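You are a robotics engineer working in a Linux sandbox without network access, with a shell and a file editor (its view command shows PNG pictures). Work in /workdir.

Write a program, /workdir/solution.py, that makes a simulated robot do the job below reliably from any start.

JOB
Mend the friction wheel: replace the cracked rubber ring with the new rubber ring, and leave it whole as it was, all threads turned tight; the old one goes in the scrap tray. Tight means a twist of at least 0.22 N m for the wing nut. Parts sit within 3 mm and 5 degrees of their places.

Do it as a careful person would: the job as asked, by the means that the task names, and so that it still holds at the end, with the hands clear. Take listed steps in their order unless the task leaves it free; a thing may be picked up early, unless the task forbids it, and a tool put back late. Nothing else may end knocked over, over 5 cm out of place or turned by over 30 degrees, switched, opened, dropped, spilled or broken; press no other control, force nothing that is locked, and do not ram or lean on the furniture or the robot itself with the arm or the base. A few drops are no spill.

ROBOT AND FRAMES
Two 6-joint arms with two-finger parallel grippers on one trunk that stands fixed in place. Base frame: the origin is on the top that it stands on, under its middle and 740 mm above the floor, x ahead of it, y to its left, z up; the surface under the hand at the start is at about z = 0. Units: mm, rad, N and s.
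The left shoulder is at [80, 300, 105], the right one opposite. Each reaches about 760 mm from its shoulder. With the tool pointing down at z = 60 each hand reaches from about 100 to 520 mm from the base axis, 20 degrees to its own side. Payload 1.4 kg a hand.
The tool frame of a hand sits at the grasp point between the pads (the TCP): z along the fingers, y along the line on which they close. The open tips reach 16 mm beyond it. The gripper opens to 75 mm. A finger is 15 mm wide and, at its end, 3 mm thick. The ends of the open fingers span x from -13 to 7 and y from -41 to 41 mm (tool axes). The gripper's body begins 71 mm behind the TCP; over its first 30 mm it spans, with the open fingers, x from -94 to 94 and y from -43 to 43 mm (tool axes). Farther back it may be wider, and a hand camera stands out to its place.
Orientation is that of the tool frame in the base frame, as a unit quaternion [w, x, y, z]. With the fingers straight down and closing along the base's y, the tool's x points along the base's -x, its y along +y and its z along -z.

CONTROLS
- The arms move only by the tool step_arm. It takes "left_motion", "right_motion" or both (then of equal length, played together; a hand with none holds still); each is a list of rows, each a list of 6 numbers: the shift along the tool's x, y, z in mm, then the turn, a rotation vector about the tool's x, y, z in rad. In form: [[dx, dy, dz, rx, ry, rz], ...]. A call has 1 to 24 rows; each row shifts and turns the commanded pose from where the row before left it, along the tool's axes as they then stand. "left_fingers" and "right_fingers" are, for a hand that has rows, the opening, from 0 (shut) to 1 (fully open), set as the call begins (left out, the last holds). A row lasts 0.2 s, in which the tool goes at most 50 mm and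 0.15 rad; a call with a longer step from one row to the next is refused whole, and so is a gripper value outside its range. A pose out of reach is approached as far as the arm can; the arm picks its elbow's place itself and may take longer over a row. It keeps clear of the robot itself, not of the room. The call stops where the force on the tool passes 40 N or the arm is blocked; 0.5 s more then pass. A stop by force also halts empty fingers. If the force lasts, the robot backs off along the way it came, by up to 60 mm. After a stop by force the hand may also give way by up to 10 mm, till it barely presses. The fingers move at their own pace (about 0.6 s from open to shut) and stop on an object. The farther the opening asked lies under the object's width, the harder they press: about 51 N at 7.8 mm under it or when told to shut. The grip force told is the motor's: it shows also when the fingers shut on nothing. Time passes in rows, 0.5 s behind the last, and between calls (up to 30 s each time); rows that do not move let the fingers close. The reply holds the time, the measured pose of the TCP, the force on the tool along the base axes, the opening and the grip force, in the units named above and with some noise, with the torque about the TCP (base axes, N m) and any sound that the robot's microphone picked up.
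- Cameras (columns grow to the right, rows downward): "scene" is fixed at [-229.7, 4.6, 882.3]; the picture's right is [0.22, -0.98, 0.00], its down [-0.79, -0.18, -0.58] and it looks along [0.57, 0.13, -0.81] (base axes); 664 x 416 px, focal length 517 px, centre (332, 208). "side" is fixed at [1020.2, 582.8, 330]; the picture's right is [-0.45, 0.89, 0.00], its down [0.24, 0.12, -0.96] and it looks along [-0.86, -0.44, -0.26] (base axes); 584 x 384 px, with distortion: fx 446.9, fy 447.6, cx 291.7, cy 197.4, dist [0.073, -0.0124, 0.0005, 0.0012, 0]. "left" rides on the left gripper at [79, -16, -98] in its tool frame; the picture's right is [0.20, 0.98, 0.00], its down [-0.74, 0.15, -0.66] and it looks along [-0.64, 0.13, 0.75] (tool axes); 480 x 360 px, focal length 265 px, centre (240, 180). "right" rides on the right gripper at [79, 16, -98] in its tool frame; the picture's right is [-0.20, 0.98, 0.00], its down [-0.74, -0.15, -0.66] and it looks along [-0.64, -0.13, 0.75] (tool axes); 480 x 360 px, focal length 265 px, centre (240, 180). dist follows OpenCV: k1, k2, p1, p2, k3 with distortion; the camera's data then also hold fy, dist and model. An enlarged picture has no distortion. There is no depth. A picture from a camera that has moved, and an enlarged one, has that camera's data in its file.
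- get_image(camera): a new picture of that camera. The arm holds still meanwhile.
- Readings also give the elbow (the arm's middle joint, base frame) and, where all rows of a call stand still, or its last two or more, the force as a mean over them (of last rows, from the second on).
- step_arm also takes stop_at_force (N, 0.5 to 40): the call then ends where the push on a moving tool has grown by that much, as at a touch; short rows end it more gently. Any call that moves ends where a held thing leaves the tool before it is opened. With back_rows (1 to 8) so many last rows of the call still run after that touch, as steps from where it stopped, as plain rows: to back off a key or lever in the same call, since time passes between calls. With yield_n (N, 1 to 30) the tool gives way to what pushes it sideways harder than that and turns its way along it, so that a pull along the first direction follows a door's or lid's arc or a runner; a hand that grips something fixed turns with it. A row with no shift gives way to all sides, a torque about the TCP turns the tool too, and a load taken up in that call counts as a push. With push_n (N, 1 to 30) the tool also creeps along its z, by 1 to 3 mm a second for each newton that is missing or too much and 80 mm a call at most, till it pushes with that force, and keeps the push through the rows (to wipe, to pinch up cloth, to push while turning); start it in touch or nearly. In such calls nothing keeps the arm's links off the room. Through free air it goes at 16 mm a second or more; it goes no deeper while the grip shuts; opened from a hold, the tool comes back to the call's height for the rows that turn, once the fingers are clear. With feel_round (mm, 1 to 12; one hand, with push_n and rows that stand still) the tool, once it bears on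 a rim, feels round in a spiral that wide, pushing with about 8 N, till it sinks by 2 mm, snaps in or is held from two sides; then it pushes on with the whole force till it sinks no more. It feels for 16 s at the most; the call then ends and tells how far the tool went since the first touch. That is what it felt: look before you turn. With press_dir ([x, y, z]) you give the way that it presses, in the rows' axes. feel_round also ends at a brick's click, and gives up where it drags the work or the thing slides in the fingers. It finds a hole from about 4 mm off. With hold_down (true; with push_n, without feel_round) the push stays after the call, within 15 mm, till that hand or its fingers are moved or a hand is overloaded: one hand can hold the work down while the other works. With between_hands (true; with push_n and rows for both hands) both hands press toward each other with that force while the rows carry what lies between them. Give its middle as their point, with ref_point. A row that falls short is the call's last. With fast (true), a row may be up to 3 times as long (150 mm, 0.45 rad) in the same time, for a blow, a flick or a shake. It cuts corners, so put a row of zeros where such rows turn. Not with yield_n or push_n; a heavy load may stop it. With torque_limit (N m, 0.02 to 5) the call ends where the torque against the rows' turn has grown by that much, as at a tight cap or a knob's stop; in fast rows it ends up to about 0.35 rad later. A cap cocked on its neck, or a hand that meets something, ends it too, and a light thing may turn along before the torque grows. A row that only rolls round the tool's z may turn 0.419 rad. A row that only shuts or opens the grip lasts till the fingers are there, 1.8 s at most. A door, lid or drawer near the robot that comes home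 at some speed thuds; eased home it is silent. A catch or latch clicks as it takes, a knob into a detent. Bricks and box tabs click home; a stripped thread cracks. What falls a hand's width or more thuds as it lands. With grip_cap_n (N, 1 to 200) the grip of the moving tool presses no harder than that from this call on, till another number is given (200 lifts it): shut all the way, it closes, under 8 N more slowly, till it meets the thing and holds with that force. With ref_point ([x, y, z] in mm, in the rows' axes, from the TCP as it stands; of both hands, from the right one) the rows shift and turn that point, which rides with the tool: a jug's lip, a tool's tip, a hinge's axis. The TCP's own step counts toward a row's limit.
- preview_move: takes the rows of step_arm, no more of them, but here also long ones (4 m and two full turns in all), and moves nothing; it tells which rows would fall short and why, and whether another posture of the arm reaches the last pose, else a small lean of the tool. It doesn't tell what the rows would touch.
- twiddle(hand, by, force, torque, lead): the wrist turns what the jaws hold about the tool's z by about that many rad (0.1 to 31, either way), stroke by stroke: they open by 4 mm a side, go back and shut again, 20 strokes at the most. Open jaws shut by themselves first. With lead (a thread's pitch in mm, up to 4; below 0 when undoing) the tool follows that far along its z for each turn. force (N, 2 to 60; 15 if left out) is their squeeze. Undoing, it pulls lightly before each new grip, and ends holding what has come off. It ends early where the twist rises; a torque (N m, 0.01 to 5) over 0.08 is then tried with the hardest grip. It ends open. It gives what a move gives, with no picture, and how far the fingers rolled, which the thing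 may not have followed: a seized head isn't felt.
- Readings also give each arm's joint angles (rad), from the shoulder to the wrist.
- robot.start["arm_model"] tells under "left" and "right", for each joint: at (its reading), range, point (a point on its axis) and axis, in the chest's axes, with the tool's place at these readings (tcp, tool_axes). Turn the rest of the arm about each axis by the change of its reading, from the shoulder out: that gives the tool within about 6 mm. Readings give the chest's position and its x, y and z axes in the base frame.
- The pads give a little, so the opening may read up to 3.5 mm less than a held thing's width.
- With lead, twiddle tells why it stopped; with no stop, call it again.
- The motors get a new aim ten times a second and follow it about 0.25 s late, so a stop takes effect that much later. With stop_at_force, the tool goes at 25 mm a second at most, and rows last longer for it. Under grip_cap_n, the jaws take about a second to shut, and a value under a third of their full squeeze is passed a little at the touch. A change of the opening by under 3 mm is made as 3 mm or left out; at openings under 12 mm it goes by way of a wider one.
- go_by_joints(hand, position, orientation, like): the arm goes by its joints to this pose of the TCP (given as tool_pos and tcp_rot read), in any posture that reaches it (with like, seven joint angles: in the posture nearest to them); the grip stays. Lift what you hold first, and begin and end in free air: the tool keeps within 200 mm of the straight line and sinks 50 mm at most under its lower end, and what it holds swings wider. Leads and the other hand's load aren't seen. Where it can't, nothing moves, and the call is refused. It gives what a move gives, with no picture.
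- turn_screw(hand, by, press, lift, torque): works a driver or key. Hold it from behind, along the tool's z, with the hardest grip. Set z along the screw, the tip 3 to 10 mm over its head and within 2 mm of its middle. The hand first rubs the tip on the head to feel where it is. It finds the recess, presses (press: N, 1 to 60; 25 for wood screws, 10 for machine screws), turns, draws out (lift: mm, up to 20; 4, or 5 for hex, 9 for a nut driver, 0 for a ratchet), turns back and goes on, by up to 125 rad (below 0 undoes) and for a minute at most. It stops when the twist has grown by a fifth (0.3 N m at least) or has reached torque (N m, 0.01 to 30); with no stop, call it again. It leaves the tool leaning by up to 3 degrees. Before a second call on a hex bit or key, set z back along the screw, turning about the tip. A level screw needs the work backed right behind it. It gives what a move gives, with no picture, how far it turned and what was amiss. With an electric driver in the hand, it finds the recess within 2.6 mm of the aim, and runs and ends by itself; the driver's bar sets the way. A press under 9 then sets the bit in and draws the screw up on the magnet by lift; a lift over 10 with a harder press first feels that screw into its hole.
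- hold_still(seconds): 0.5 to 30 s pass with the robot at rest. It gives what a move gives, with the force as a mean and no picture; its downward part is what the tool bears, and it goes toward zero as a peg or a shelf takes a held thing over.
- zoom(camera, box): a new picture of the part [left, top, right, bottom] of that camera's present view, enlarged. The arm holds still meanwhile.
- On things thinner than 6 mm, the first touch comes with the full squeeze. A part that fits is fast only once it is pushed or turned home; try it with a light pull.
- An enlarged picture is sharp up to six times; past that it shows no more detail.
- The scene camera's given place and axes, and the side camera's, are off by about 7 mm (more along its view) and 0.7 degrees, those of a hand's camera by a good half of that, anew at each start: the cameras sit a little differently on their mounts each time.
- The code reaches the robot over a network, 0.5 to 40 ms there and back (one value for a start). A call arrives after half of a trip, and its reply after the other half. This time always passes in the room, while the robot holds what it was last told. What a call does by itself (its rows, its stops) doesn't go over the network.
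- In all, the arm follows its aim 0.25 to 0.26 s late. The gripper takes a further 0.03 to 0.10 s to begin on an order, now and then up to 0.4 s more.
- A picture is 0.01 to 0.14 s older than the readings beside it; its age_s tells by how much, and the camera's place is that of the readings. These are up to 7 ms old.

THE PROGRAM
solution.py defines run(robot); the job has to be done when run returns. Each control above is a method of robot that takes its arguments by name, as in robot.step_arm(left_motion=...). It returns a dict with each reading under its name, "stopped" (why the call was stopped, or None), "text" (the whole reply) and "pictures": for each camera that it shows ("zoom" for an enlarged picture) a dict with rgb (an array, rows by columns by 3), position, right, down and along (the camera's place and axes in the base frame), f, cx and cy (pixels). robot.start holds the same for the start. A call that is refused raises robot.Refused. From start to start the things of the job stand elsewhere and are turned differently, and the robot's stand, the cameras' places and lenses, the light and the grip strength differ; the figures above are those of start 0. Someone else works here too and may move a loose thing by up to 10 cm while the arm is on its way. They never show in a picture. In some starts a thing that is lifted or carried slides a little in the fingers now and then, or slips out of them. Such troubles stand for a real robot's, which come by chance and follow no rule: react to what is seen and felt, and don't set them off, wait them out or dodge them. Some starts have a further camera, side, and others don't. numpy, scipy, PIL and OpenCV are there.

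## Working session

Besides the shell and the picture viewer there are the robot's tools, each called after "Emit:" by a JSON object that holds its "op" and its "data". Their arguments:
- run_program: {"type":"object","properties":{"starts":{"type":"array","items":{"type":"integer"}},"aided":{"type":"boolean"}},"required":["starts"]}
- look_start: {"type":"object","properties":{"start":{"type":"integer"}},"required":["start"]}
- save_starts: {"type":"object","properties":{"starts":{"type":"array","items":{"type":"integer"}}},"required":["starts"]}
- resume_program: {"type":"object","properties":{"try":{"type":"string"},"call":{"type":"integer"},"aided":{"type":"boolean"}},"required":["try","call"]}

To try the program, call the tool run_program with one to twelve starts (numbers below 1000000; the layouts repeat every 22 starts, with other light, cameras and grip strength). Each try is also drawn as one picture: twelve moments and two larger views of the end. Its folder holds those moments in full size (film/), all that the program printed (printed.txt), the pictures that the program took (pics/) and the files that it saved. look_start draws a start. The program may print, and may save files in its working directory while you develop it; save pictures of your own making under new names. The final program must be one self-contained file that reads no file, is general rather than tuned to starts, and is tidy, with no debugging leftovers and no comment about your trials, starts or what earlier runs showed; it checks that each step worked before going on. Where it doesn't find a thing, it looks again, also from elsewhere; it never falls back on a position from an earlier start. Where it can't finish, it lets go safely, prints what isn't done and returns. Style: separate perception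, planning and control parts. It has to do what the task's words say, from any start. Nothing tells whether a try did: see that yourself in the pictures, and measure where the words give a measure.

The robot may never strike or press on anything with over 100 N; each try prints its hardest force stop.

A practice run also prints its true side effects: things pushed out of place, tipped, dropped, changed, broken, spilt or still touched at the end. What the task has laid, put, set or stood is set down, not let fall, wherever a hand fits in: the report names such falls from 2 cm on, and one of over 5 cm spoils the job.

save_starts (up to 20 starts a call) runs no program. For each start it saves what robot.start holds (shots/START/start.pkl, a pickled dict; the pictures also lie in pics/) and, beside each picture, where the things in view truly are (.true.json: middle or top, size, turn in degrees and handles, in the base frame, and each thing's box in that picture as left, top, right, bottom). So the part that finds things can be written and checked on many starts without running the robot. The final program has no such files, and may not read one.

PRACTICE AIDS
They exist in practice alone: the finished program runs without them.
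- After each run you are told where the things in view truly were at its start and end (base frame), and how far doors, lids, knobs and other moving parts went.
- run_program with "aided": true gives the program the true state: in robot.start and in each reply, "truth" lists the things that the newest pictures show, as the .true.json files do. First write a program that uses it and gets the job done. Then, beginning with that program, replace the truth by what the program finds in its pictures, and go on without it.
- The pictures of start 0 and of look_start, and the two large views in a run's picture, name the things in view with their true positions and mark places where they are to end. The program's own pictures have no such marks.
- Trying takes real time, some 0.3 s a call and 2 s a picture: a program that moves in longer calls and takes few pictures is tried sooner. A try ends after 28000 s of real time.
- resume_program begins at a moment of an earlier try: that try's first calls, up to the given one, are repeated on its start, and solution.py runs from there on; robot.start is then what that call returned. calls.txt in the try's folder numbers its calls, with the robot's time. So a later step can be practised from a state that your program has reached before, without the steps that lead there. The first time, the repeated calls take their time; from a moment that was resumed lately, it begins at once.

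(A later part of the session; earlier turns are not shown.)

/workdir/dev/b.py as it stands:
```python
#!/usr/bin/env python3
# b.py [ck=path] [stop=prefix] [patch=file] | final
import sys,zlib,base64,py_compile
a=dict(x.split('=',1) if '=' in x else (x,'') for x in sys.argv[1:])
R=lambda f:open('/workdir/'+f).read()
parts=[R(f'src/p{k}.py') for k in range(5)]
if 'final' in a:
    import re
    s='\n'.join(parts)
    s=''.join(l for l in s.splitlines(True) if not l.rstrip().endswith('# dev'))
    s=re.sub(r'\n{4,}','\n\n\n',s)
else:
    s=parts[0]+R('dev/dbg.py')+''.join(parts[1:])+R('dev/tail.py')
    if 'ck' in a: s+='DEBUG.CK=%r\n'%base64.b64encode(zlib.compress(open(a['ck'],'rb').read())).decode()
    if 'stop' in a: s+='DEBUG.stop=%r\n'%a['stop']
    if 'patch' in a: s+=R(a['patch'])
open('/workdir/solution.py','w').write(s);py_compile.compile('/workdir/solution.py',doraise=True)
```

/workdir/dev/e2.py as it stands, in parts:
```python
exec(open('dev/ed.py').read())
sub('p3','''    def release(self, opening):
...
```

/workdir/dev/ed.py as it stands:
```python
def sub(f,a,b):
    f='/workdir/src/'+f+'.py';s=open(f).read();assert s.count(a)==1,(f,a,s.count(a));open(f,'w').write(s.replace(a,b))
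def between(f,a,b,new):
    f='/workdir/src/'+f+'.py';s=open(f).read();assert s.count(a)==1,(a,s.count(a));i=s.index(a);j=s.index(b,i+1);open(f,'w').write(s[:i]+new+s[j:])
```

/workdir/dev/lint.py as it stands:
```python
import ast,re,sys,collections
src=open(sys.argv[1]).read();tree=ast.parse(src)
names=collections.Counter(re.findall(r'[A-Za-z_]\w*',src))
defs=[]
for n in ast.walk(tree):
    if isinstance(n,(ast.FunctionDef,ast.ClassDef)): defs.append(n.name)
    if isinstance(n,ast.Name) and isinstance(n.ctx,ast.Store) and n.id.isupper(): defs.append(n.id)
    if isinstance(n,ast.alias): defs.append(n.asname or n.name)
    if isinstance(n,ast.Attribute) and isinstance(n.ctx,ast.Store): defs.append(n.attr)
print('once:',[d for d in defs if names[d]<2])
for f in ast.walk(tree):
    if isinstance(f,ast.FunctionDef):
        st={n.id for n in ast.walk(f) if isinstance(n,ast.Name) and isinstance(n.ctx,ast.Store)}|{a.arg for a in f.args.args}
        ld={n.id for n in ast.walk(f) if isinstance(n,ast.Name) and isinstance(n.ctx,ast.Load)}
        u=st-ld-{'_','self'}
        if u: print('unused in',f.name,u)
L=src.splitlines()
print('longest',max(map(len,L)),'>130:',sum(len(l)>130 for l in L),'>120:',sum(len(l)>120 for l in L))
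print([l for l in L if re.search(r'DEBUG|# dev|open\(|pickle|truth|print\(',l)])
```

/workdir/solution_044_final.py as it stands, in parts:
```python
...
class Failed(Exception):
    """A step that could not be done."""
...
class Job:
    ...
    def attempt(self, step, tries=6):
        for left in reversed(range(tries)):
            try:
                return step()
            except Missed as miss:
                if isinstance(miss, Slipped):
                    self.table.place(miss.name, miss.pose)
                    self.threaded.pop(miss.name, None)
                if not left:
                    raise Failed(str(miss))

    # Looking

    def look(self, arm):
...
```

```bash
cd /workdir && cat > dev/e3.py <<'E'
exec(open('dev/ed.py').read())
sub('p4','''                    raise Failed(str(miss))

''','''                    raise Failed(str(miss))
                print(f"Trying again, as {miss}.")

''')
E
python dev/e3.py && python dev/b.py final && python dev/lint.py solution.py; grep -c DEBUG solution.py; wc -l solution.py; diff solution_044_final.py solution.py; grep -n "open(\|pickle\|truth\|\bstart [0-9]" solution.py
```

```text
once: ['run']
longest 120 >130: 0 >120: 0
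['    def in_the_open(self, point):', '                print(f"Trying again, as {miss}.")', '                if spot.score > 0.3 and self.table.in_the_open(spot.pose[:3, 3]):', '        print(f"Stopped, as {failure}. Not done: {\'; \'.join(name for name, _ in steps)}.")', '        print(f"The hands are not clear, as {failure}.")']
0
2001 solution.py
996c996,997
<         choices.append(Choice(10 * abs(roll) + 2 * max(0, 25 - room) + 10 * max(0, -room) + overhead, pose))
---
>         barred = sum(max(0, 60 - apart(tool[:3, 3], point)) for point in arm.barred)
>         choices.append(Choice(10 * abs(roll) + 2 * max(0, 25 - room) + 10 * max(0, -room) + overhead + barred, pose))
1087c1088
< TRAVEL_HEIGHT = 100.0
---
> TRAVEL_HEIGHT, FEELING_STEP = 100.0, 3.5
1128a1130
>     The points in barred are those that the tool was held up on its way to.
1140c1142
<         self.holds, self.load = None, np.eye(4)
---
>         self.holds, self.load, self.barred = None, np.eye(4), []
1192a1195,1198
>     def distance(self, point):
>         """How far a point is, seen from above, from any part of the arm."""
>         return apart(point, np.linspace(self.kinematics.shoulder, self.position, 9)).min()
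> 
1279a1286
>             self.barred.append(target[:3, 3])
1287c1294
<         for height in np.arange(self.aim[2, 3] - target[2, 3], -beyond, -3.5)[1:]:
---
>         for height in np.arange(self.aim[2, 3] - target[2, 3], -beyond, -FEELING_STEP)[1:]:
1322a1330,1332
>         """Opens the fingers; a push on the thing that they set down is eased first."""
>         if self.holds and self.borne:
>             self.move(shift(z=2 * FEELING_STEP) @ self.aim, rest=0)
1532a1543
>                 print(f"Trying again, as {miss}.")
1659c1670
<                 if apart(ring[:3, 3], helper.position) > 170 and apart(ring[:3, 3], arm.kinematics.shoulder) < 560:
---
>                 if helper.distance(ring[:3, 3]) > 170 and apart(ring[:3, 3], arm.kinematics.shoulder) < 560:
916:    def in_the_open(self, point):
1619:                if spot.score > 0.3 and self.table.in_the_open(spot.pose[:3, 3]):
```

```bash
cd /workdir && grep -v "# dev$" src/p1.py | head -330
```

```text
# --------------------------------------------------------------------------------------
# Perception: pictures
# --------------------------------------------------------------------------------------

TABLE_COLOUR = np.array([0.82, 1.0, 1.17])
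FINGER_HULLS = (
    np.array([(6, 0, 16), (6, 2.5, 15), (-5, 0, 16), (-15.5, 0, 5), (-25, 0, -8), (6, 8.5, -14),
              (6, 11, -27), (12, 0, -27), (-38, 0, -30)]),
    np.array([(6, 11, -27), (12, 0, -27), (-38, 0, -30), (-55, 0, -68), (20, 0, -68), (20, 16, -70), (0, 40, -66)]))
PALM_HULL = np.array([(x, y, z) for x, z in ((-26, -66), (10, -90)) for y in (-110, 110)])


def gripper_hulls(tool, opening):
    fingers = [(hull + [0, opening / 2, 0]) * [1, side, 1] for hull in FINGER_HULLS for side in (-1, 1)]
    return [apply(tool, hull) for hull in fingers + [PALM_HULL]]


def ring_hulls(pose, section=RING_SECTION):
    sections = [apply(pose @ spin(angle), np.insert(section, 1, 0, 1)) for angle in np.linspace(0, 2 * np.pi, 25)]
    return [np.r_[first, second] for first, second in zip(sections, sections[1:])]


def round_hull(centre, *levels):
    """The hull of circles round an upright axis, each given by radius and height."""
    return np.concatenate([radius * spokes(16) + at_height(centre, height) for radius, height in levels])


def nut_hulls(pose):
    wings = [[(side * radius, y, height) for radius, height in WING for y in (-1.5, 1.5)] for side in (-1, 1)]
    return [apply(pose, hull) for hull in wings + [round_hull((0, 0), (NUT_FOOT_R, 0), (NUT_R, NUT_H))]]


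def colour_balance(rgb):
    """Gains that take a camera's colour cast away, judged by the table, the bluest large thing."""
    pixels = cv2.GaussianBlur(rgb.astype(np.float32), (0, 0), 2)[::4, ::4].reshape(-1, 3)
    pixels = pixels[pixels[:, 2] > 80]
    blueness = (pixels[:, 2] - pixels[:, 0]) / (pixels[:, 2] + pixels[:, 0])
    table = np.median(pixels[blueness > np.percentile(blueness, 80)], 0)
    return (TABLE_COLOUR * table[1] / table).astype(np.float32)


class Picture:
    """A picture with its camera's pose and the convex hulls that block its view.

    Its properties are maps of one feature each.
    """

    def __init__(self, raw, balance, pose=None, hulls=()):
        self.rgb, self.balance = raw["rgb"], balance
        self.focal = raw["f"]
        self.centre = np.array([raw["cx"], raw["cy"]]) - 0.5
        axes = orthonormal(np.stack([raw["right"], raw["down"], raw["along"]], 1))
        self.pose = frame(axes, raw["position"]) if pose is None else pose
        self.hulls = list(hulls)

    @property
    def eye(self):
        return self.pose[:3, 3]

    def past(self, hulls):
        """This picture with more hulls in its way."""
        other = copy(self)
        other.hulls = self.hulls + hulls
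        vars(other).pop("hidden", None)
        return other

    def project(self, points):
        local = apply(invert(self.pose), points)
        return self.centre + self.focal * local[..., :2] / np.maximum(local[..., 2:], 1e-3)

    def sample(self, feature, pixels):
        """A feature at these pixels; NaN outside the picture."""
        grid = np.clip(pixels, -9, 9000).astype(np.float32)
        values = cv2.remap(getattr(self, feature).astype(np.float32), grid.reshape(len(grid), -1, 2), None,
                           cv2.INTER_LINEAR, borderMode=cv2.BORDER_CONSTANT, borderValue=float("nan"))
        return values.reshape(grid.shape[:-1])

    def shows(self, mask, points):
        """Whether these points of the room appear within a mask and clear of the gripper."""
        pixels = self.project(points)
        return (self.sample(mask, pixels) > 0.5) & (self.sample("hidden", pixels) < 0.5)

    def sees(self, points):
        return self.sample("hidden", self.project(points)) < 0.5

    @cached_property
    def smooth(self):
        """The colours without grain and cast. A channel at the top of its range is taken for the strongest."""
        blurred = cv2.GaussianBlur(self.rgb.astype(np.float32), (0, 0), 0.7)
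        colours, clipped = blurred * self.balance, np.clip((blurred - 235) / 18, 0, 1)
        return colours + clipped * (colours.max(2, keepdims=True) - colours)

    @cached_property
    def value(self):
        return self.smooth.max(2) / 100

    @cached_property
    def brightness(self):
        return np.log(self.smooth.mean(2) + 10)

    @cached_property
    def goldness(self):
        return np.clip(self.smooth[..., :2].min(2) - self.smooth[..., 2], 0, None) / 100

    @cached_property
    def blueness(self):
        return (self.smooth[..., 2] - self.smooth[..., 0]) / (self.smooth[..., 2] + self.smooth[..., 0] + 10)

    @cached_property
    def greyness(self):
        lit = np.clip(10 * self.value / self.table_value - 3.5, 0, 1)
        return np.clip(1 - np.maximum(self.blueness / 0.15, -self.blueness / 0.22), 0, 1) * lit

    @cached_property
    def redness(self):
        return (self.smooth[..., 0] - self.smooth[..., 1:].max(2)) / (self.smooth[..., 0] + 20)

    @cached_property
    def unlike_brown(self):
        return self.brightness + 3 * np.abs(self.blueness + 0.07)

    @cached_property
    def gold(self):
        """Glare washes the brass out, so that a fainter tint counts there."""
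        tint = self.goldness * 100 / (self.smooth[..., :2].max(2) + 20)
        return (tint > np.interp(self.smooth[..., 1], [195, 245], [0.27, 0.1])) & ~self.red

    @cached_property
    def red(self):
        return self.redness > 0.35

    @cached_property
    def table_value(self):
        blue = (self.blueness > 0.11) & (self.value > 0.7)
        return np.median(self.value[blue]) if blue.mean() > 0.02 else 1.2

    @cached_property
    def table(self):
        return (self.blueness > 0.105) & (self.value > 0.55 * self.table_value) & (self.value < 1.6 * self.table_value)

    @cached_property
    def black(self):
        return (self.value < 0.5 * self.table_value) & (self.blueness < 0.09) & ~self.red

    @cached_property
    def brown(self):
        dull = (self.value > 0.42 * self.table_value) & (self.value < 1.25 * self.table_value)
        return dull & (self.blueness < -0.02) & ~self.red & ~self.gold

    @cached_property
    def hidden(self):
        mask = np.zeros(self.rgb.shape[:2], np.uint8)
        for hull in self.hulls:
            cv2.fillConvexPoly(mask, cv2.convexHull(self.project(hull).round().astype(np.int32)), 1)
        size = 2 * int(1 + self.focal / 250) + 1
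        return cv2.dilate(mask, np.ones((size, size), np.uint8))


# --------------------------------------------------------------------------------------
# Perception: fitting the outlines of a part to the edges in a picture
# --------------------------------------------------------------------------------------

# At an outline, the feature rises outwards (sign 1), falls (-1) or does either (0).
Outline = namedtuple("Outline", "points along outward feature sign threshold")
Edge = namedtuple("Edge", "feature sign threshold")
ANY_EDGE = Edge("brightness", 0, 0.08)
INTO_GOLD, OUT_OF_GOLD = Edge("goldness", 1, 0.15), Edge("goldness", -1, 0.15)
OUT_OF_RED = Edge("redness", -1, 0.15)


class Fit(namedtuple("Fit", "pose support seen")):
    """A part's pose and, for each outline, how many points met an edge and how many were in view."""

    def holds(self, share=0.5, least=30):
        return self.support.sum() >= max(least, share * self.seen.sum())


def circle(centre, radius, count, edge):
    outward = spokes(count)
    return Outline(np.asarray(centre) + radius * outward, np.cross([0, 0, 1.0], outward), outward, *edge)


def segment(start, end, outward, count, edge):
    start, end = np.asarray(start, float), np.asarray(end, float)
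    along = np.tile((end - start) / np.linalg.norm(end - start), (count, 1))
    return Outline(np.linspace(start, end, count), along, np.tile(np.asarray(outward, float), (count, 1)), *edge)


def silhouette(centre, section, eye, outer, count, edge):
    """The outer or inner silhouette, seen from the eye, of a round part with this (radius, height) section."""
    outline, eye = circle(centre, 0, count, edge), eye - centre
    angles = np.arctan2(section[:, 0] - (outline.outward @ eye)[:, None], eye[2] - section[:, 1])
    radii, heights = section[angles.argmax(1) if outer else angles.argmin(1)].T
    return outline._replace(points=outline.points + outline.outward * radii[:, None] + np.outer(heights, [0, 0, 1]))


def find_edges(picture, pose, outline, reach):
    """The strongest edge within so many pixels across each point of an outline."""
    at = picture.project(apply(pose, outline.points))
    tangent = picture.project(apply(pose, outline.points + 0.1 * outline.along)) - at
    normal = tangent[:, ::-1] * [1, -1] / (np.linalg.norm(tangent, axis=1, keepdims=True) + 1e-9)
    outward = picture.project(apply(pose, outline.points + 0.1 * outline.outward)) - at
    normal *= np.sign((outward * normal).sum(1, keepdims=True))
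    offsets = np.arange(-reach - 1, reach + 1.01, 0.5)
    profile = picture.sample(outline.feature, at[:, None] + offsets[:, None] * normal[:, None])
    slope = np.nan_to_num(profile[:, 4:] - profile[:, :-4])
    slope = slope * outline.sign if outline.sign else np.abs(slope)
    rows, best = np.arange(len(at)), slope.argmax(1)
    peak = np.clip(best, 1, slope.shape[1] - 2)
    before, top, after = (slope[rows, peak + k] for k in (-1, 0, 1))
    fraction = np.clip(0.25 * (before - after) / np.minimum(before - 2 * top + after, -1e-9), -0.5, 0.5)
    edges = at + (offsets[peak + 2] + fraction)[:, None] * normal
    visible = picture.sample("hidden", at) < 0.1
    found = visible & (best == peak) & (top > outline.threshold) & (picture.sample("hidden", edges) < 0.1)
    return visible, found, edges, normal


def fit_outlines(picture, pose, outlines, reaches, freedom):
    """Refines a pose; freedom is how far it may be off along and about its own axes."""
    freedom, step = np.asarray(freedom, float), np.zeros(6)
    points = np.concatenate([outline.points for outline in outlines])

    def misfit(trial):
        return ((picture.project(apply(pose @ from_step(trial * freedom), points)) - edges) * normals).sum(1)

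    for reach in reaches:
        matches = [find_edges(picture, pose @ from_step(step * freedom), outline, reach) for outline in outlines]
        visible, found, edges, normals = (np.concatenate(column) for column in zip(*matches))
        for scale in np.geomspace(reach / 2, max(0.4, reach / 8), 6):
            error = misfit(step)
            slopes = np.stack([(misfit(step + 1e-4 * unit) - error) / 1e-4 for unit in np.eye(6)], 1) * found[:, None]
            weighted = slopes.T / (scale ** 2 + error ** 2)
            step = step - np.linalg.solve(weighted @ slopes + np.eye(6), weighted @ error + step)
    starts = np.cumsum([0] + [len(outline.points) for outline in outlines[:-1]])
    close = found & (np.abs(misfit(step)) < 1.0)
    support, seen = (np.add.reduceat(flags.astype(int), starts) for flags in (close, visible))
    return Fit(pose @ from_step(step * freedom), support, seen)


def finger_outlines(opening):
    edges = [((4.2, 0, 16), (-3.3, 0, 16), (0, 0, 1)), ((-6.3, 0, 14.5), (-14.8, 0, 5.5), (-1, 0, 1)),
             ((-16.6, 0, 3), (-24.2, 0, -7.4), (-1, 0, 0.6)), ((5.8, 4.1, 8.8), (5.6, 8.2, -12.8), (0, 1, 0))]
    offset = np.array([0, opening / 2, 0])
    return [segment((start + offset) * mirror, (end + offset) * mirror, outward * mirror, 12, Edge("value", 1, 0.08))
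            for start, end, outward in edges for mirror in np.array([(1, -1, 1), (1, 1, 1)])]



def plate_outlines(height=0.0):
    return [circle((0, 0, height + PLATE_EDGE), PLATE_R, 160, OUT_OF_GOLD),
            circle((0, 0, height + HUB_TOP), HUB_BORE, 48, ANY_EDGE),
            circle((0, 0, height + HUB_TOP), HUB_R, 48, ANY_EDGE)]


def hole_outlines(eye):
    section = np.array([(HOLE_R, 0), (HOLE_R, PLATE_H)])
    return [silhouette(stud, section, eye, False, 32, INTO_GOLD) for stud in STUDS]


def stud_outlines(studs=range(3)):
    return [circle(STUDS[k] + [0, 0, STUD_TOP], STUD_TOP_R, 24, ANY_EDGE) for k in studs]


def stud_head_outlines(eye):
    """The flanks and the far side of a stud's head, against the plate."""
    away = -direction(np.arctan2(eye[1], eye[0]))
    head = silhouette(np.zeros(3), STUD_HEAD, eye, True, 48, INTO_GOLD)
    far = head.outward @ away > 0
    flanks = [segment(STUD_R * side + [0, 0, STUD_TOP - 5], STUD_R * side + [0, 0, STUD_TOP - 1], side, 6, INTO_GOLD)
              for side in np.outer([1, -1], np.cross(away, [0, 0, 1]))]
    return [Outline(head.points[far], head.along[far], head.outward[far], *INTO_GOLD)] + flanks


def wheel_outlines(nuts):
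    """The wheel with its plate on and tight nuts on these studs."""
    return (plate_outlines(PLATE_SEAT) + stud_outlines(k for k in range(3) if k not in nuts)
            + [circle(STUDS[k] + [0, 0, NUT_SEAT + NUT_H], NUT_R, 32, INTO_GOLD) for k in nuts])


def ring_outlines(eye, mask):
    feature, threshold = ("value", 0.14) if mask == "black" else ("unlike_brown", 0.07)
    return [silhouette(np.zeros(3), RING_SECTION, eye, outer, 120, Edge(feature, sign, threshold))
            for outer, sign in ((True, 1), (False, -1))]


# --------------------------------------------------------------------------------------
# Perception: finding the things
# --------------------------------------------------------------------------------------

CELL = 5.0
GRID = np.stack(np.meshgrid(np.arange(0, 900, CELL), np.arange(-750, 750, CELL), [0.0], indexing="ij"), -1)[:, :, 0]
Spot = namedtuple("Spot", "pose score")


def from_above(picture, mask, height):
    """A mask as it lies on the table's grid, for things at this height."""
    points = GRID + [0, 0, height]
    steep = apart(points, picture.eye) < 3.5 * (picture.eye[2] - height)
    return picture.shows(mask, points) & steep


def spot_round(picture, height, bands):
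    """The middle of the round thing that best shows each band's mask at that band's radius."""
    maps = {mask: from_above(picture, mask, height) for _, mask in bands}
    ways, votes = spokes(24)[:, :2], np.zeros(GRID.shape[:2], np.float32)
    for way in ways:
        shifted = [np.roll(maps[mask], -np.round(radius * way / CELL).astype(int), (0, 1)) for radius, mask in bands]
        votes += np.all(shifted, 0)
    votes = cv2.GaussianBlur(votes, (0, 0), 1.0) / len(ways)
    best = np.unravel_index(votes.argmax(), votes.shape)
    return Spot(flat(GRID[best]), votes[best])


def spot_wheel(picture):
    return spot_round(picture, PLATE_SEAT, [(28, "gold"), (60, "gold"), (90, "table")])


def spot_plate(picture):
    """The plate as it lies on the table or sits on the wheel."""
    lying, seated = spot_round(picture, PLATE_H, [(28, "gold"), (60, "gold"), (78, "table")]), spot_wheel(picture)
    return lying if lying.score > seated.score else Spot(seated.pose @ shift(z=PLATE_SEAT), seated.score)


def spot_ring(picture, mask):
    return spot_round(picture, RING_H / 2, [(38, "table"), (RING_WALL_R, mask), (97, "table")])


def spot_tray(picture):
    """The square that holds the most red and the least bare table."""
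```

```bash
cd /workdir && grep -v "# dev$" src/p1.py | tail -n +331
```

```text
    red, table = from_above(picture, "red", TRAY_RIM / 2), from_above(picture, "table", TRAY_RIM / 2)
    evidence = red.astype(np.float32) - table
    x, y = np.meshgrid(*[np.arange(-30, 31) * CELL] * 2, indexing="ij")
    best = Spot(None, -np.inf)
    for yaw in np.radians(np.arange(0, 90, 5)):
        extent = np.maximum(abs(x * np.cos(yaw) + y * np.sin(yaw)), abs(y * np.cos(yaw) - x * np.sin(yaw)))
        square = (extent < TRAY_HALF + CELL).astype(np.float32)
        scores = cv2.filter2D(evidence, -1, square / square.sum(), borderType=cv2.BORDER_CONSTANT)
        at = np.unravel_index(scores.argmax(), scores.shape)
        if scores[at] > best.score:
            best = Spot(flat(GRID[at], yaw), scores[at])
    return best


def stud_yaw(picture, pose, height):
    """The turn of a plate that lays its three studs, holes or nuts on what isn't gold."""
    marks = np.concatenate([stud + [0, 0, height] + radius * spokes(12) for stud in STUDS for radius in (2, 4)])
    yaws = np.radians(np.arange(120.0))
    points = np.array([apply(pose @ spin(yaw), marks) for yaw in yaws])
    hits = (picture.sees(points) & ~picture.shows("gold", points)).sum(1)
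    return yaws[np.convolve(np.tile(hits, 3), np.ones(5), "same")[120:240].argmax()]


def best_guess(score, mean, spread, count=1200, rounds=10):
    """Narrows a cloud of guesses down to the one that scores best."""
    noise = np.random.default_rng(0).standard_normal((rounds, count, len(mean)))
    for scatter in noise:
        guesses = mean + spread * scatter
        best = guesses[np.argsort(score(guesses))[-count // 25:]]
        mean, spread = best.mean(0), 0.3 * np.asarray(spread) + best.std(0)
    return mean


def rough_round(picture, near, mask, inside, outside):
    """The pose, level or not, of a round part that shows a mask at some radii and not at others."""
    points = np.concatenate([radius * spokes(24) for radius in inside + outside])
    weights = np.repeat([1 / len(inside)] * len(inside) + [-0.7 / len(outside)] * len(outside), 24)

    def score(steps):
        turned = np.einsum("nij,pj->npi", Rotation.from_rotvec(steps[:, 3:]).as_matrix(), points)
        return picture.shows(mask, turned + steps[:, None, :3]) @ weights - 10 * (steps[:, 3:] ** 2).sum(1)

    return from_step(best_guess(score, np.r_[at_height(near[:3, 3], 25), 0, 0, 0], [30, 30, 20, 0.2, 0.2, 0]))


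def fit_fingers(picture, tool, opening):
    return fit_outlines(picture, tool, finger_outlines(opening), [70, 40, 24, 14, 8, 4, 2], [6] * 3 + [0.002] * 3)


def find_wheel(picture, near):
    """The whole wheel, nuts on."""
    outlines, freedom = wheel_outlines(range(3)), [10, 10, 10, 0.07, 0.07, 0.1]
    pose = fit_outlines(picture, near, outlines[:1], [28, 20, 12, 5], [12, 12, 10, 0.07, 0.07, 0]).pose
    pose = pose @ spin(stud_yaw(picture, pose, NUT_SEAT + NUT_H))
    pose = fit_outlines(picture, pose, outlines[:1] + outlines[3:], [10, 5], freedom).pose
    fit = fit_outlines(picture, pose, outlines, [3, 2], freedom)
    return fit.pose if fit.holds(0.55, 120) else None


def fit_plate(picture, pose, slack=4.0):
    """The plate keeps its yaw unless two of its holes show."""
    eye, freedom = apply(invert(pose), picture.eye), [slack] * 3 + [slack / 80] * 3
    rim = fit_outlines(picture, pose, plate_outlines()[:1], [4 * slack, 2 * slack, 4], freedom[:5] + [0]).pose
    turned = rim @ spin(wrap(stud_yaw(picture, rim, PLATE_EDGE), 2 * np.pi / 3))
    fit = fit_outlines(picture, turned, plate_outlines() + hole_outlines(eye), [4, 3, 2], freedom)
    if not fit.holds(0.45, 100):
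        return None
    return fit.pose if (fit.support[3:] > 8).sum() >= 2 else facing(fit.pose, yaw_of(pose))


def find_plate(picture, near):
    """Glare may mislead the rough guess; then the fit starts from the spot itself."""
    pose = fit_plate(picture, rough_round(picture, near, "gold", [30, 63], [73]))
    return fit_plate(picture, near, slack=6.0) if pose is None else pose


def fit_ring(picture, pose, mask, slack=4.0, share=0.4):
    for reaches in ([3 * slack, 1.5 * slack], [4, 2]):
        outlines = ring_outlines(apply(invert(pose), picture.eye), mask)
        fit = fit_outlines(picture, pose, outlines, reaches, [slack] * 3 + [slack / 100] * 2 + [0])
        pose = fit.pose
    return pose if fit.holds(share, 50) else None


def find_ring(picture, near, mask):
    middle = rough_round(picture, near, mask, [63, 73], [50, 86])
    return fit_ring(picture, middle @ shift(z=-RING_H / 2), mask, slack=6.0, share=0.5)


def find_tray(picture, pose):
    """A label may cover the middle of a side, so only the ends count; two sides that meet fix the tray's place."""
    for reaches in ([30, 15], [6, 3]):
        sides = silhouette(np.zeros(3), TRAY_SECTION, apply(invert(pose), picture.eye), True, 4, ANY_EDGE)
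        outlines = [segment(middle + end * 42 * along, middle + end * 84 * along, outward, 15, OUT_OF_RED)
                    for middle, along, outward in zip(*sides[:3]) for end in (-1, 1)]
        fit = fit_outlines(picture, pose, outlines, reaches, [15, 15, 3, 0.01, 0.01, 0.09])
        pose = fit.pose
    return pose if fit.support.reshape(2, 2, 2).sum((0, 2)).min() >= 10 and fit.holds(0.6) else None


def wing_yaw(picture, nut, feature):
    """The turn of an upright nut that lays the crests of its wings on the least of a background's feature."""
    crests = np.array([(side * x, y, z) for x, z in WING_CREST for side in (-1, 1) for y in (-1, 0, 1)])
    yaws = np.radians(np.arange(0, 180, 3.0))
    points = np.array([apply(nut @ spin(yaw), crests) for yaw in yaws])
    values = picture.sample(feature, picture.project(points))
    background = np.nanmedian(values)
    evidence = np.where(picture.sees(points), background - values, 0).sum(1)
    return yaws[np.convolve(np.tile(evidence, 3), np.ones(3), "same")[60:120].argmax()]


def nut_outlines(outer=ANY_EDGE, inner=ANY_EDGE):
    """The edges of a nut's top face; its flanks mirror what is round it."""
    return [circle((0, 0, NUT_H), NUT_R, 60, outer), circle((0, 0, NUT_H), NUT_BORE, 40, inner)]


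def patch(middle, extent, cell):
    steps = np.arange(-extent, extent + cell / 2, cell)
    return np.stack(np.meshgrid(steps, steps, [0.0], indexing="ij"), -1)[:, :, 0] + middle


def grey_at(picture, points):
    return np.nan_to_num(picture.sample("greyness", picture.project(points))) * picture.sees(points)


def band_mean(image, inner, outer, cell):
    """For each cell of an image, the mean between two distances round it."""
    radius = apart(patch(np.zeros(3), cell * np.ceil(outer / cell), cell), [0, 0])
    band = ((radius >= inner) & (radius < outer)).astype(np.float32)
    return cv2.filter2D(image.astype(np.float32), -1, band / band.sum())


def spot_nut(picture, near, within):
    """The upright nut that shows best within so far of a place: a grey top round a bore."""
    points = patch(near + [0, 0, NUT_H], within + 12, 0.7)
    grey = grey_at(picture, points)
    scores = band_mean(grey, NUT_BORE + 0.5, NUT_R - 0.5, 0.7) - band_mean(grey, NUT_R + 1, NUT_R + 4, 0.7)
    scores *= (apart(points, near) < within) * band_mean(picture.sees(points), 0, NUT_R + 4, 0.7)
    best = np.unravel_index(scores.argmax(), scores.shape)
    return Spot(flat(at_height(points[best], near[2])), scores[best])


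def find_nut(picture, near, within):
    """A nut standing on the table, with x along its wings."""
    spot = spot_nut(picture, near, within)
    if spot.score < 0.3:
        return None
    outlines = nut_outlines(Edge("blueness", 1, 0.04), Edge("blueness", -1, 0.04))
    fit = fit_outlines(picture, spot.pose, outlines, [5, 3, 2], [2, 2, 1, 0, 0, 0])
    return fit.pose @ spin(wing_yaw(picture, fit.pose, "blueness")) if fit.holds(0.35, 25) else None


def nut_height(picture, stud):
    """How high the underside of the nut on a stud is; None if the stud is bare."""
    spot = spot_nut(picture, at_height(stud, (NUT_SEAT + STUD_TOP) / 2), 8)
    top = apply(spot.pose, [0, 0, NUT_H])
    drop = (picture.eye[2] - top[2]) * apart(picture.eye, stud) / apart(picture.eye, top)
    return picture.eye[2] - drop - NUT_H if spot.score > 0.56 else None


def spot_stray_nut(picture, near, within):
    """The lone grey patch that shows best within so far of a point of the ground."""
    points = patch(near + [0, 0, 8], within + 40, 2.0)
    grey, seen = grey_at(picture, points), band_mean(picture.sees(points), 26, 36, 2.0)
    around = band_mean(grey, 26, 36, 2.0) / (seen + 0.01)
    scores = band_mean(grey, 0, 10, 2.0) + band_mean(grey, 0, 20, 2.0) - 4 * around
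    scores *= (apart(points, near) < within) & (seen > 0.2)
    best = np.unravel_index(scores.argmax(), scores.shape)
    return Spot(flat(at_height(points[best], near[2])), scores[best])


def grounded(nut):
    """A nut's pose, moved up or down till it touches the table."""
    return shift(z=-np.concatenate(nut_hulls(nut))[:, 2].min()) @ nut


# A nut comes to rest upright, on its flank, on the tips of its wings, or upside down.
NUT_RESTS = [grounded(from_step([0, 0, 0, tilt, 0, 0]) @ shift(z=-NUT_H)) for tilt in np.radians([0, 99, 119, 180])]


def nut_image(pose, eye, cell):
    """Where on the ground a nut looks grey from an eye; a standing one does so only with the faces that look up."""
    size, hulls, shades = int(35 / cell), nut_hulls(pose), [1, 1, 1]
    if abs(pose[2, 2]) > 0.99:
        outer, height, edge = (NUT_R, NUT_H, slice(0, 8)) if pose[2, 2] > 0 else (NUT_FOOT_R, 0, slice(8, None))
        face, bore = (apply(pose, round_hull((0, 0), (radius, height))) for radius in (outer, NUT_BORE))
        hulls, shades = hulls + [face, bore, hulls[0][edge], hulls[1][edge]], [0.25, 0.25, 0.25, 1, 0.25, 1, 1]
    image = np.zeros((2 * size + 1, 2 * size + 1), np.float32)
    for hull, shade in zip(hulls, shades):
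        ground = hull + (hull - eye) * hull[:, 2:] / (eye[2] - hull[:, 2:])
        cv2.fillConvexPoly(image, cv2.convexHull((ground[:, 1::-1] / cell + size).round().astype(np.int32)), shade)
    return image


def match_nut(picture, ground, cell=0.7):
    """The resting nut near a point of the ground that is most like what is grey there."""
    points, places = patch(ground, 35 + 14, cell), patch(ground, 14, cell)
    seen, grey = picture.sees(points).astype(np.float32), grey_at(picture, points).astype(np.float32)
    best = Spot(None, -np.inf)
    for pose in [spin(yaw) @ rest for rest in NUT_RESTS for yaw in np.radians(np.arange(0, 360, 5))]:
        image = nut_image(pose, picture.eye - ground, cell)
        overlap = cv2.matchTemplate(grey, image, cv2.TM_CCORR)
        weight = cv2.matchTemplate(seen, image ** 2, cv2.TM_CCORR)
        scores = overlap / np.sqrt(np.maximum(weight, 0.7 * np.sum(image ** 2)))
        at = np.unravel_index(scores.argmax(), scores.shape)
        if scores[at] > best.score:
            best = Spot(shift(*places[at]) @ pose, scores[at])
    return best._replace(score=best.score / (np.linalg.norm(grey[apart(points, best.pose[:3, 3]) < 30]) + 1))


def fit_held_nut(picture, pose):
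    """A nut between the fingers, which fix its place along y but may have let it slide along x."""
    outlines = nut_outlines()
    trials = [fit_outlines(picture, pose @ shift(x=slide), outlines, [14, 7, 4], [3, 0.3, 3, 0, 0, 0])
              for slide in range(-6, 7, 3)]
    best = max(trials, key=lambda trial: trial.support.sum())
    fit = fit_outlines(picture, best.pose, outlines, [5, 2], [2, 0.3, 2, 0, 0.05, 0])
    return fit.pose if fit.holds(0.45, 30) else None


def fit_stud(picture, stud):
    """The place of a bare stud that stands out of the plate."""
    outlines = stud_head_outlines(picture.eye - stud)
    fit = fit_outlines(picture, flat(stud), outlines, np.geomspace(picture.focal / 35, 2, 6), [3, 3, 0, 0, 0, 0])
    return fit.pose[:3, 3] if fit.holds(0.55, 20) else None


# For each large thing: how it is spotted from afar, and how and from what height its pose is found.
Finder = namedtuple("Finder", "spot find height", defaults=[220.0])
RING_MASKS = {"old ring": "brown", "new ring": "black"}
FINDERS = {"wheel": Finder(spot_wheel, find_wheel),
           "plate": Finder(spot_plate, find_plate),
           "tray": Finder(spot_tray, find_tray, 300.0),
           **{name: Finder(partial(spot_ring, mask=mask), partial(find_ring, mask=mask))
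              for name, mask in RING_MASKS.items()}}
```

```bash
cd /workdir && cp -r src src_053 && cp solution.py solution_053_final.py
```

```text
(no output)
```

Emit:
{"op": "run_program", "data": {"starts": [197,198,199,200,201,202,203,204,205,206,207,208]}}

```text
start 197: the program ran to its end; ended at 1072 s after 582 calls; force stops 0; side effects: none; picture: runs/053_start197/film.png
truly, at the start (base frame, mm): new rubber ring middle [558.0, -378.0, 8.0], turned 67.0 degrees; clamp plate middle [368.0, -127.0, 56.0], turned -45.0 degrees; wing nut middle [400.0, -159.0, 59.0], turned -45.0 degrees; wing nut middle [379.0, -84.0, 59.0], turned -45.0 degrees; wing nut middle [324.0, -139.0, 59.0], turned -45.0 degrees; cracked rubber ring middle [368.0, -127.0, 38.0], turned -45.0 degrees; scrap top [260.0, 81.0, 4.0], turned -35.0 degrees; scrap tray middle [260.0, 81.0, 15.0], turned -35.0 degrees; leaflet middle [625.0, 66.0, 133.0], turned -49.0 degrees
truly, at the end (base frame, mm): new rubber ring middle [369.0, -128.0, 38.0], turned 97.0 degrees; clamp plate middle [368.0, -127.0, 56.0], turned -45.0 degrees; wing nut middle [400.0, -159.0, 58.0], turned 78.0 degrees; wing nut middle [379.0, -84.0, 58.0], turned 102.0 degrees; wing nut middle [324.0, -139.0, 58.0], turned -49.0 degrees; cracked rubber ring middle [262.0, 80.0, 12.0], turned 9.0 degrees; scrap top [260.0, 81.0, 4.0], turned -35.0 degrees; scrap tray middle [260.0, 81.0, 15.0], turned -35.0 degrees

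start 198: the program ran to its end; ended at 1078 s after 607 calls; force stops 0; side effects: none; picture: runs/053_start198/film.png
truly, at the start (base frame, mm): new rubber ring middle [258.0, -267.0, 8.0], turned 77.0 degrees; clamp plate middle [332.0, 92.0, 56.0], turned -135.0 degrees; wing nut middle [301.0, 60.0, 59.0], turned -135.0 degrees; wing nut middle [376.0, 80.0, 59.0], turned -135.0 degrees; wing nut middle [321.0, 135.0, 59.0], turned -135.0 degrees; cracked rubber ring middle [332.0, 92.0, 38.0], turned -135.0 degrees; scrap top [446.0, 331.0, 4.0], turned -147.0 degrees; scrap tray middle [446.0, 331.0, 15.0], turned -147.0 degrees; leaflet middle [606.0, -34.0, 133.0], turned -135.0 degrees
truly, at the end (base frame, mm): new rubber ring middle [334.0, 92.0, 38.0], turned 160.0 degrees; clamp plate middle [333.0, 92.0, 56.0], turned -135.0 degrees; wing nut middle [301.0, 60.0, 58.0], turned -61.0 degrees; wing nut middle [376.0, 80.0, 58.0], turned 26.0 degrees; wing nut middle [321.0, 135.0, 58.0], turned 25.0 degrees; cracked rubber ring middle [445.0, 333.0, 12.0], turned -101.0 degrees; scrap top [446.0, 331.0, 4.0], turned -147.0 degrees; scrap tray middle [446.0, 331.0, 15.0], turned -147.0 degrees
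Trying again, as the new ring isn't where it was.

start 199: the program ran to its end; ended at 1024 s after 557 calls; force stops 0; side effects: none; picture: runs/053_start199/film.png
truly, at the start (base frame, mm): new rubber ring middle [145.0, 78.0, 8.0], turned -43.0 degrees; clamp plate middle [332.0, 233.0, 56.0], turned -135.0 degrees; wing nut middle [301.0, 202.0, 59.0], turned -135.0 degrees; wing nut middle [376.0, 222.0, 59.0], turned -135.0 degrees; wing nut middle [321.0, 277.0, 59.0], turned -135.0 degrees; cracked rubber ring middle [332.0, 233.0, 38.0], turned -135.0 degrees; scrap top [473.0, 499.0, 4.0], turned -155.0 degrees; leaflet middle [591.0, 147.0, 133.0], turned -149.0 degrees; scrap tray middle [473.0, 499.0, 15.0], turned -155.0 degrees
truly, at the end (base frame, mm): new rubber ring middle [333.0, 233.0, 38.0], turned -4.0 degrees; clamp plate middle [332.0, 233.0, 56.0], turned -135.0 degrees; wing nut middle [301.0, 202.0, 58.0], turned -138.0 degrees; wing nut middle [376.0, 222.0, 58.0], turned -127.0 degrees; wing nut middle [321.0, 277.0, 58.0], turned -120.0 degrees; cracked rubber ring middle [470.0, 500.0, 12.0], turned -24.0 degrees; scrap top [473.0, 499.0, 4.0], turned -155.0 degrees; scrap tray middle [473.0, 499.0, 15.0], turned -155.0 degrees; leaflet middle [591.0, 147.0, 133.0], turned -149.0 degrees

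start 200: the program ran to its end; ended at 1130 s after 618 calls; force stops 0; side effects: none; picture: runs/053_start200/film.png
truly, at the start (base frame, mm): new rubber ring middle [147.0, -128.0, 8.0], turned -113.0 degrees; clamp plate middle [297.0, 127.0, 56.0], turned -135.0 degrees; wing nut middle [265.0, 95.0, 59.0], turned -135.0 degrees; wing nut middle [340.0, 116.0, 59.0], turned -135.0 degrees; wing nut middle [285.0, 171.0, 59.0], turned -135.0 degrees; cracked rubber ring middle [297.0, 127.0, 38.0], turned -135.0 degrees; scrap top [492.0, 270.0, 4.0], turned -167.0 degrees; scrap tray middle [492.0, 270.0, 15.0], turned -167.0 degrees; leaflet middle [551.0, -69.0, 133.0], turned -135.0 degrees
truly, at the end (base frame, mm): new rubber ring middle [298.0, 127.0, 38.0], turned -13.0 degrees; clamp plate middle [297.0, 127.0, 56.0], turned -136.0 degrees; wing nut middle [265.0, 95.0, 58.0], turned 21.0 degrees; wing nut middle [340.0, 116.0, 58.0], turned 27.0 degrees; wing nut middle [285.0, 171.0, 58.0], turned 37.0 degrees; cracked rubber ring middle [488.0, 269.0, 12.0], turned -123.0 degrees; scrap top [492.0, 270.0, 4.0], turned -167.0 degrees; scrap tray middle [492.0, 270.0, 15.0], turned -167.0 degrees; leaflet middle [551.0, -69.0, 133.0], turned -135.0 degrees
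Trying again, as the new ring isn't where it was.

start 201: the program ran to its end; ended at 1114 s after 600 calls; force stops 0; side effects: none; picture: runs/053_start201/film.png
truly, at the start (base frame, mm): new rubber ring middle [203.0, -145.0, 8.0], turned 104.0 degrees; clamp plate middle [368.0, 198.0, 56.0], turned -135.0 degrees; wing nut middle [336.0, 166.0, 59.0], turned -135.0 degrees; wing nut middle [411.0, 186.0, 59.0], turned -135.0 degrees; wing nut middle [356.0, 241.0, 59.0], turned -135.0 degrees; cracked rubber ring middle [368.0, 198.0, 38.0], turned -135.0 degrees; scrap top [589.0, 397.0, 4.0], turned -145.0 degrees; scrap tray middle [589.0, 397.0, 15.0], turned -145.0 degrees; leaflet middle [617.0, 36.0, 133.0], turned -133.0 degrees
truly, at the end (base frame, mm): new rubber ring middle [368.0, 198.0, 38.0], turned 146.0 degrees; clamp plate middle [368.0, 198.0, 56.0], turned -135.0 degrees; wing nut middle [336.0, 166.0, 58.0], turned 39.0 degrees; wing nut middle [411.0, 186.0, 58.0], turned -133.0 degrees; wing nut middle [356.0, 241.0, 58.0], turned -124.0 degrees; cracked rubber ring middle [584.0, 399.0, 12.0], turned -19.0 degrees; scrap top [589.0, 397.0, 4.0], turned -145.0 degrees; scrap tray middle [589.0, 397.0, 15.0], turned -145.0 degrees

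start 202: the program ran to its end; ended at 1041 s after 564 calls; force stops 0; side effects: none; picture: runs/053_start202/film.png
truly, at the start (base frame, mm): new rubber ring middle [200.0, 57.0, 8.0], turned -154.0 degrees; clamp plate middle [438.0, 198.0, 56.0], turned -135.0 degrees; wing nut middle [407.0, 166.0, 59.0], turned -135.0 degrees; wing nut middle [482.0, 186.0, 59.0], turned -135.0 degrees; wing nut middle [427.0, 241.0, 59.0], turned -135.0 degrees; cracked rubber ring middle [438.0, 198.0, 38.0], turned -135.0 degrees; scrap top [661.0, 441.0, 4.0], turned -151.0 degrees; scrap tray middle [661.0, 441.0, 15.0], turned -151.0 degrees; leaflet middle [612.0, -21.0, 133.0], turned -144.0 degrees
truly, at the end (base frame, mm): new rubber ring middle [439.0, 197.0, 38.0], turned -128.0 degrees; clamp plate middle [439.0, 198.0, 56.0], turned -134.0 degrees; wing nut middle [407.0, 166.0, 58.0], turned -151.0 degrees; wing nut middle [482.0, 186.0, 58.0], turned -128.0 degrees; wing nut middle [427.0, 241.0, 58.0], turned -167.0 degrees; cracked rubber ring middle [658.0, 444.0, 12.0], turned -165.0 degrees; scrap top [661.0, 441.0, 4.0], turned -151.0 degrees

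start 203: the program ran to its end; ended at 1098 s after 620 calls; force stops 0; side effects: none; picture: runs/053_start203/film.png
truly, at the start (base frame, mm): new rubber ring middle [198.0, 40.0, 8.0], turned -148.0 degrees; clamp plate middle [403.0, 233.0, 56.0], turned -135.0 degrees; wing nut middle [371.0, 202.0, 59.0], turned -135.0 degrees; wing nut middle [447.0, 222.0, 59.0], turned -135.0 degrees; wing nut middle [391.0, 277.0, 59.0], turned -135.0 degrees; cracked rubber ring middle [403.0, 233.0, 38.0], turned -135.0 degrees; scrap top [561.0, 480.0, 4.0], turned -151.0 degrees; scrap tray middle [561.0, 480.0, 15.0], turned -151.0 degrees; leaflet middle [694.0, 121.0, 133.0], turned -126.0 degrees
truly, at the end (base frame, mm): new rubber ring middle [403.0, 234.0, 38.0], turned -93.0 degrees; clamp plate middle [403.0, 234.0, 56.0], turned -135.0 degrees; wing nut middle [371.0, 202.0, 58.0], turned -136.0 degrees; wing nut middle [447.0, 222.0, 58.0], turned -132.0 degrees; wing nut middle [391.0, 277.0, 58.0], turned -118.0 degrees; cracked rubber ring middle [561.0, 481.0, 12.0], turned -164.0 degrees; scrap top [561.0, 480.0, 4.0], turned -151.0 degrees; scrap tray middle [561.0, 480.0, 15.0], turned -151.0 degrees
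Trying again, as the new ring isn't where it was.

start 204: the program ran to its end; ended at 1115 s after 609 calls; force stops 0; side effects: none; picture: runs/053_start204/film.png
truly, at the start (base frame, mm): new rubber ring middle [264.0, -153.0, 8.0], turned -15.0 degrees; clamp plate middle [438.0, 198.0, 56.0], turned -135.0 degrees; wing nut middle [407.0, 166.0, 59.0], turned -135.0 degrees; wing nut middle [482.0, 186.0, 59.0], turned -135.0 degrees; wing nut middle [427.0, 241.0, 59.0], turned -135.0 degrees; cracked rubber ring middle [438.0, 198.0, 38.0], turned -135.0 degrees; scrap top [613.0, 403.0, 4.0], turned -160.0 degrees; scrap tray middle [613.0, 403.0, 15.0], turned -160.0 degrees; leaflet middle [692.0, 66.0, 133.0], turned -136.0 degrees
truly, at the end (base frame, mm): new rubber ring middle [439.0, 197.0, 38.0], turned 31.0 degrees; clamp plate middle [438.0, 198.0, 56.0], turned -135.0 degrees; wing nut middle [407.0, 166.0, 58.0], turned -131.0 degrees; wing nut middle [482.0, 186.0, 58.0], turned 141.0 degrees; wing nut middle [427.0, 241.0, 58.0], turned 51.0 degrees; cracked rubber ring middle [613.0, 405.0, 12.0], turned -169.0 degrees; scrap top [613.0, 403.0, 4.0], turned -160.0 degrees; scrap tray middle [613.0, 403.0, 15.0], turned -160.0 degrees

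start 205: the program ran to its end; ended at 1026 s after 567 calls; force stops 0; side effects: none; picture: runs/053_start205/film.png
truly, at the start (base frame, mm): new rubber ring middle [205.0, -6.0, 8.0], turned -135.0 degrees; clamp plate middle [403.0, 163.0, 56.0], turned -135.0 degrees; wing nut middle [371.0, 131.0, 59.0], turned -135.0 degrees; wing nut middle [447.0, 151.0, 59.0], turned -135.0 degrees; wing nut middle [391.0, 206.0, 59.0], turned -135.0 degrees; cracked rubber ring middle [403.0, 163.0, 38.0], turned -135.0 degrees; scrap top [531.0, 432.0, 4.0], turned -110.0 degrees; scrap tray middle [531.0, 432.0, 15.0], turned -110.0 degrees; leaflet middle [625.0, -74.0, 133.0], turned -133.0 degrees
truly, at the end (base frame, mm): new rubber ring middle [404.0, 163.0, 38.0], turned -99.0 degrees; clamp plate middle [404.0, 163.0, 56.0], turned -135.0 degrees; wing nut middle [371.0, 131.0, 58.0], turned 40.0 degrees; wing nut middle [447.0, 151.0, 58.0], turned -138.0 degrees; wing nut middle [391.0, 206.0, 58.0], turned -164.0 degrees; cracked rubber ring middle [524.0, 431.0, 12.0], turned -69.0 degrees; scrap top [531.0, 432.0, 4.0], turned -110.0 degrees; scrap tray middle [531.0, 432.0, 15.0], turned -110.0 degrees

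start 206: the program ran to its end; ended at 1051 s after 574 calls; force stops 0; side effects: none; picture: runs/053_start206/film.png
truly, at the start (base frame, mm): new rubber ring middle [261.0, 30.0, 8.0], turned -8.0 degrees; clamp plate middle [438.0, 198.0, 56.0], turned -135.0 degrees; wing nut middle [407.0, 166.0, 59.0], turned -135.0 degrees; wing nut middle [482.0, 186.0, 59.0], turned -135.0 degrees; wing nut middle [427.0, 241.0, 59.0], turned -135.0 degrees; cracked rubber ring middle [438.0, 198.0, 38.0], turned -135.0 degrees; scrap top [653.0, 319.0, 4.0], turned -118.0 degrees; scrap tray middle [653.0, 319.0, 15.0], turned -118.0 degrees; leaflet middle [606.0, -94.0, 133.0], turned -135.0 degrees
truly, at the end (base frame, mm): new rubber ring middle [438.0, 199.0, 38.0], turned 46.0 degrees; clamp plate middle [439.0, 197.0, 56.0], turned -135.0 degrees; wing nut middle [407.0, 166.0, 58.0], turned -147.0 degrees; wing nut middle [482.0, 186.0, 58.0], turned 56.0 degrees; wing nut middle [427.0, 241.0, 58.0], turned -120.0 degrees; cracked rubber ring middle [650.0, 318.0, 12.0], turned -81.0 degrees; scrap top [653.0, 319.0, 4.0], turned -118.0 degrees; leaflet middle [606.0, -94.0, 133.0], turned -135.0 degrees

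start 207: the program ran to its end; ended at 1044 s after 563 calls; force stops 0; side effects: none; picture: runs/053_start207/film.png
truly, at the start (base frame, mm): new rubber ring middle [281.0, 237.0, 8.0], turned 50.0 degrees; clamp plate middle [438.0, 198.0, 56.0], turned -135.0 degrees; wing nut middle [407.0, 166.0, 59.0], turned -135.0 degrees; wing nut middle [482.0, 186.0, 59.0], turned -135.0 degrees; wing nut middle [427.0, 241.0, 59.0], turned -135.0 degrees; cracked rubber ring middle [438.0, 198.0, 38.0], turned -135.0 degrees; scrap top [681.0, 305.0, 4.0], turned -134.0 degrees; scrap tray middle [681.0, 305.0, 15.0], turned -134.0 degrees; leaflet middle [557.0, -68.0, 133.0], turned -126.0 degrees
truly, at the end (base frame, mm): new rubber ring middle [439.0, 198.0, 38.0], turned 33.0 degrees; clamp plate middle [439.0, 198.0, 56.0], turned -135.0 degrees; wing nut middle [407.0, 166.0, 58.0], turned -139.0 degrees; wing nut middle [482.0, 186.0, 58.0], turned -130.0 degrees; wing nut middle [427.0, 241.0, 58.0], turned -127.0 degrees; cracked rubber ring middle [677.0, 306.0, 12.0], turned -92.0 degrees; scrap top [681.0, 305.0, 4.0], turned -134.0 degrees; leaflet middle [557.0, -68.0, 133.0], turned -126.0 degrees

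start 208: the program ran to its end; ended at 1069 s after 566 calls; force stops 0; side effects: none; picture: runs/053_start208/film.png
truly, at the start (base frame, mm): new rubber ring middle [247.0, -38.0, 8.0], turned -112.0 degrees; clamp plate middle [403.0, 233.0, 56.0], turned -135.0 degrees; wing nut middle [371.0, 202.0, 59.0], turned -135.0 degrees; wing nut middle [447.0, 222.0, 59.0], turned -135.0 degrees; wing nut middle [391.0, 277.0, 59.0], turned -135.0 degrees; cracked rubber ring middle [403.0, 233.0, 38.0], turned -135.0 degrees; scrap top [559.0, 503.0, 4.0], turned -108.0 degrees; scrap tray middle [559.0, 503.0, 15.0], turned -108.0 degrees; leaflet middle [656.0, 135.0, 133.0], turned -143.0 degrees
truly, at the end (base frame, mm): new rubber ring middle [404.0, 233.0, 38.0], turned -78.0 degrees; clamp plate middle [404.0, 233.0, 56.0], turned -135.0 degrees; wing nut middle [371.0, 202.0, 58.0], turned -137.0 degrees; wing nut middle [447.0, 222.0, 58.0], turned 50.0 degrees; wing nut middle [391.0, 277.0, 58.0], turned 163.0 degrees; cracked rubber ring middle [555.0, 503.0, 12.0], turned -53.0 degrees; scrap top [559.0, 503.0, 4.0], turned -108.0 degrees; scrap tray middle [559.0, 503.0, 15.0], turned -108.0 degrees
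```

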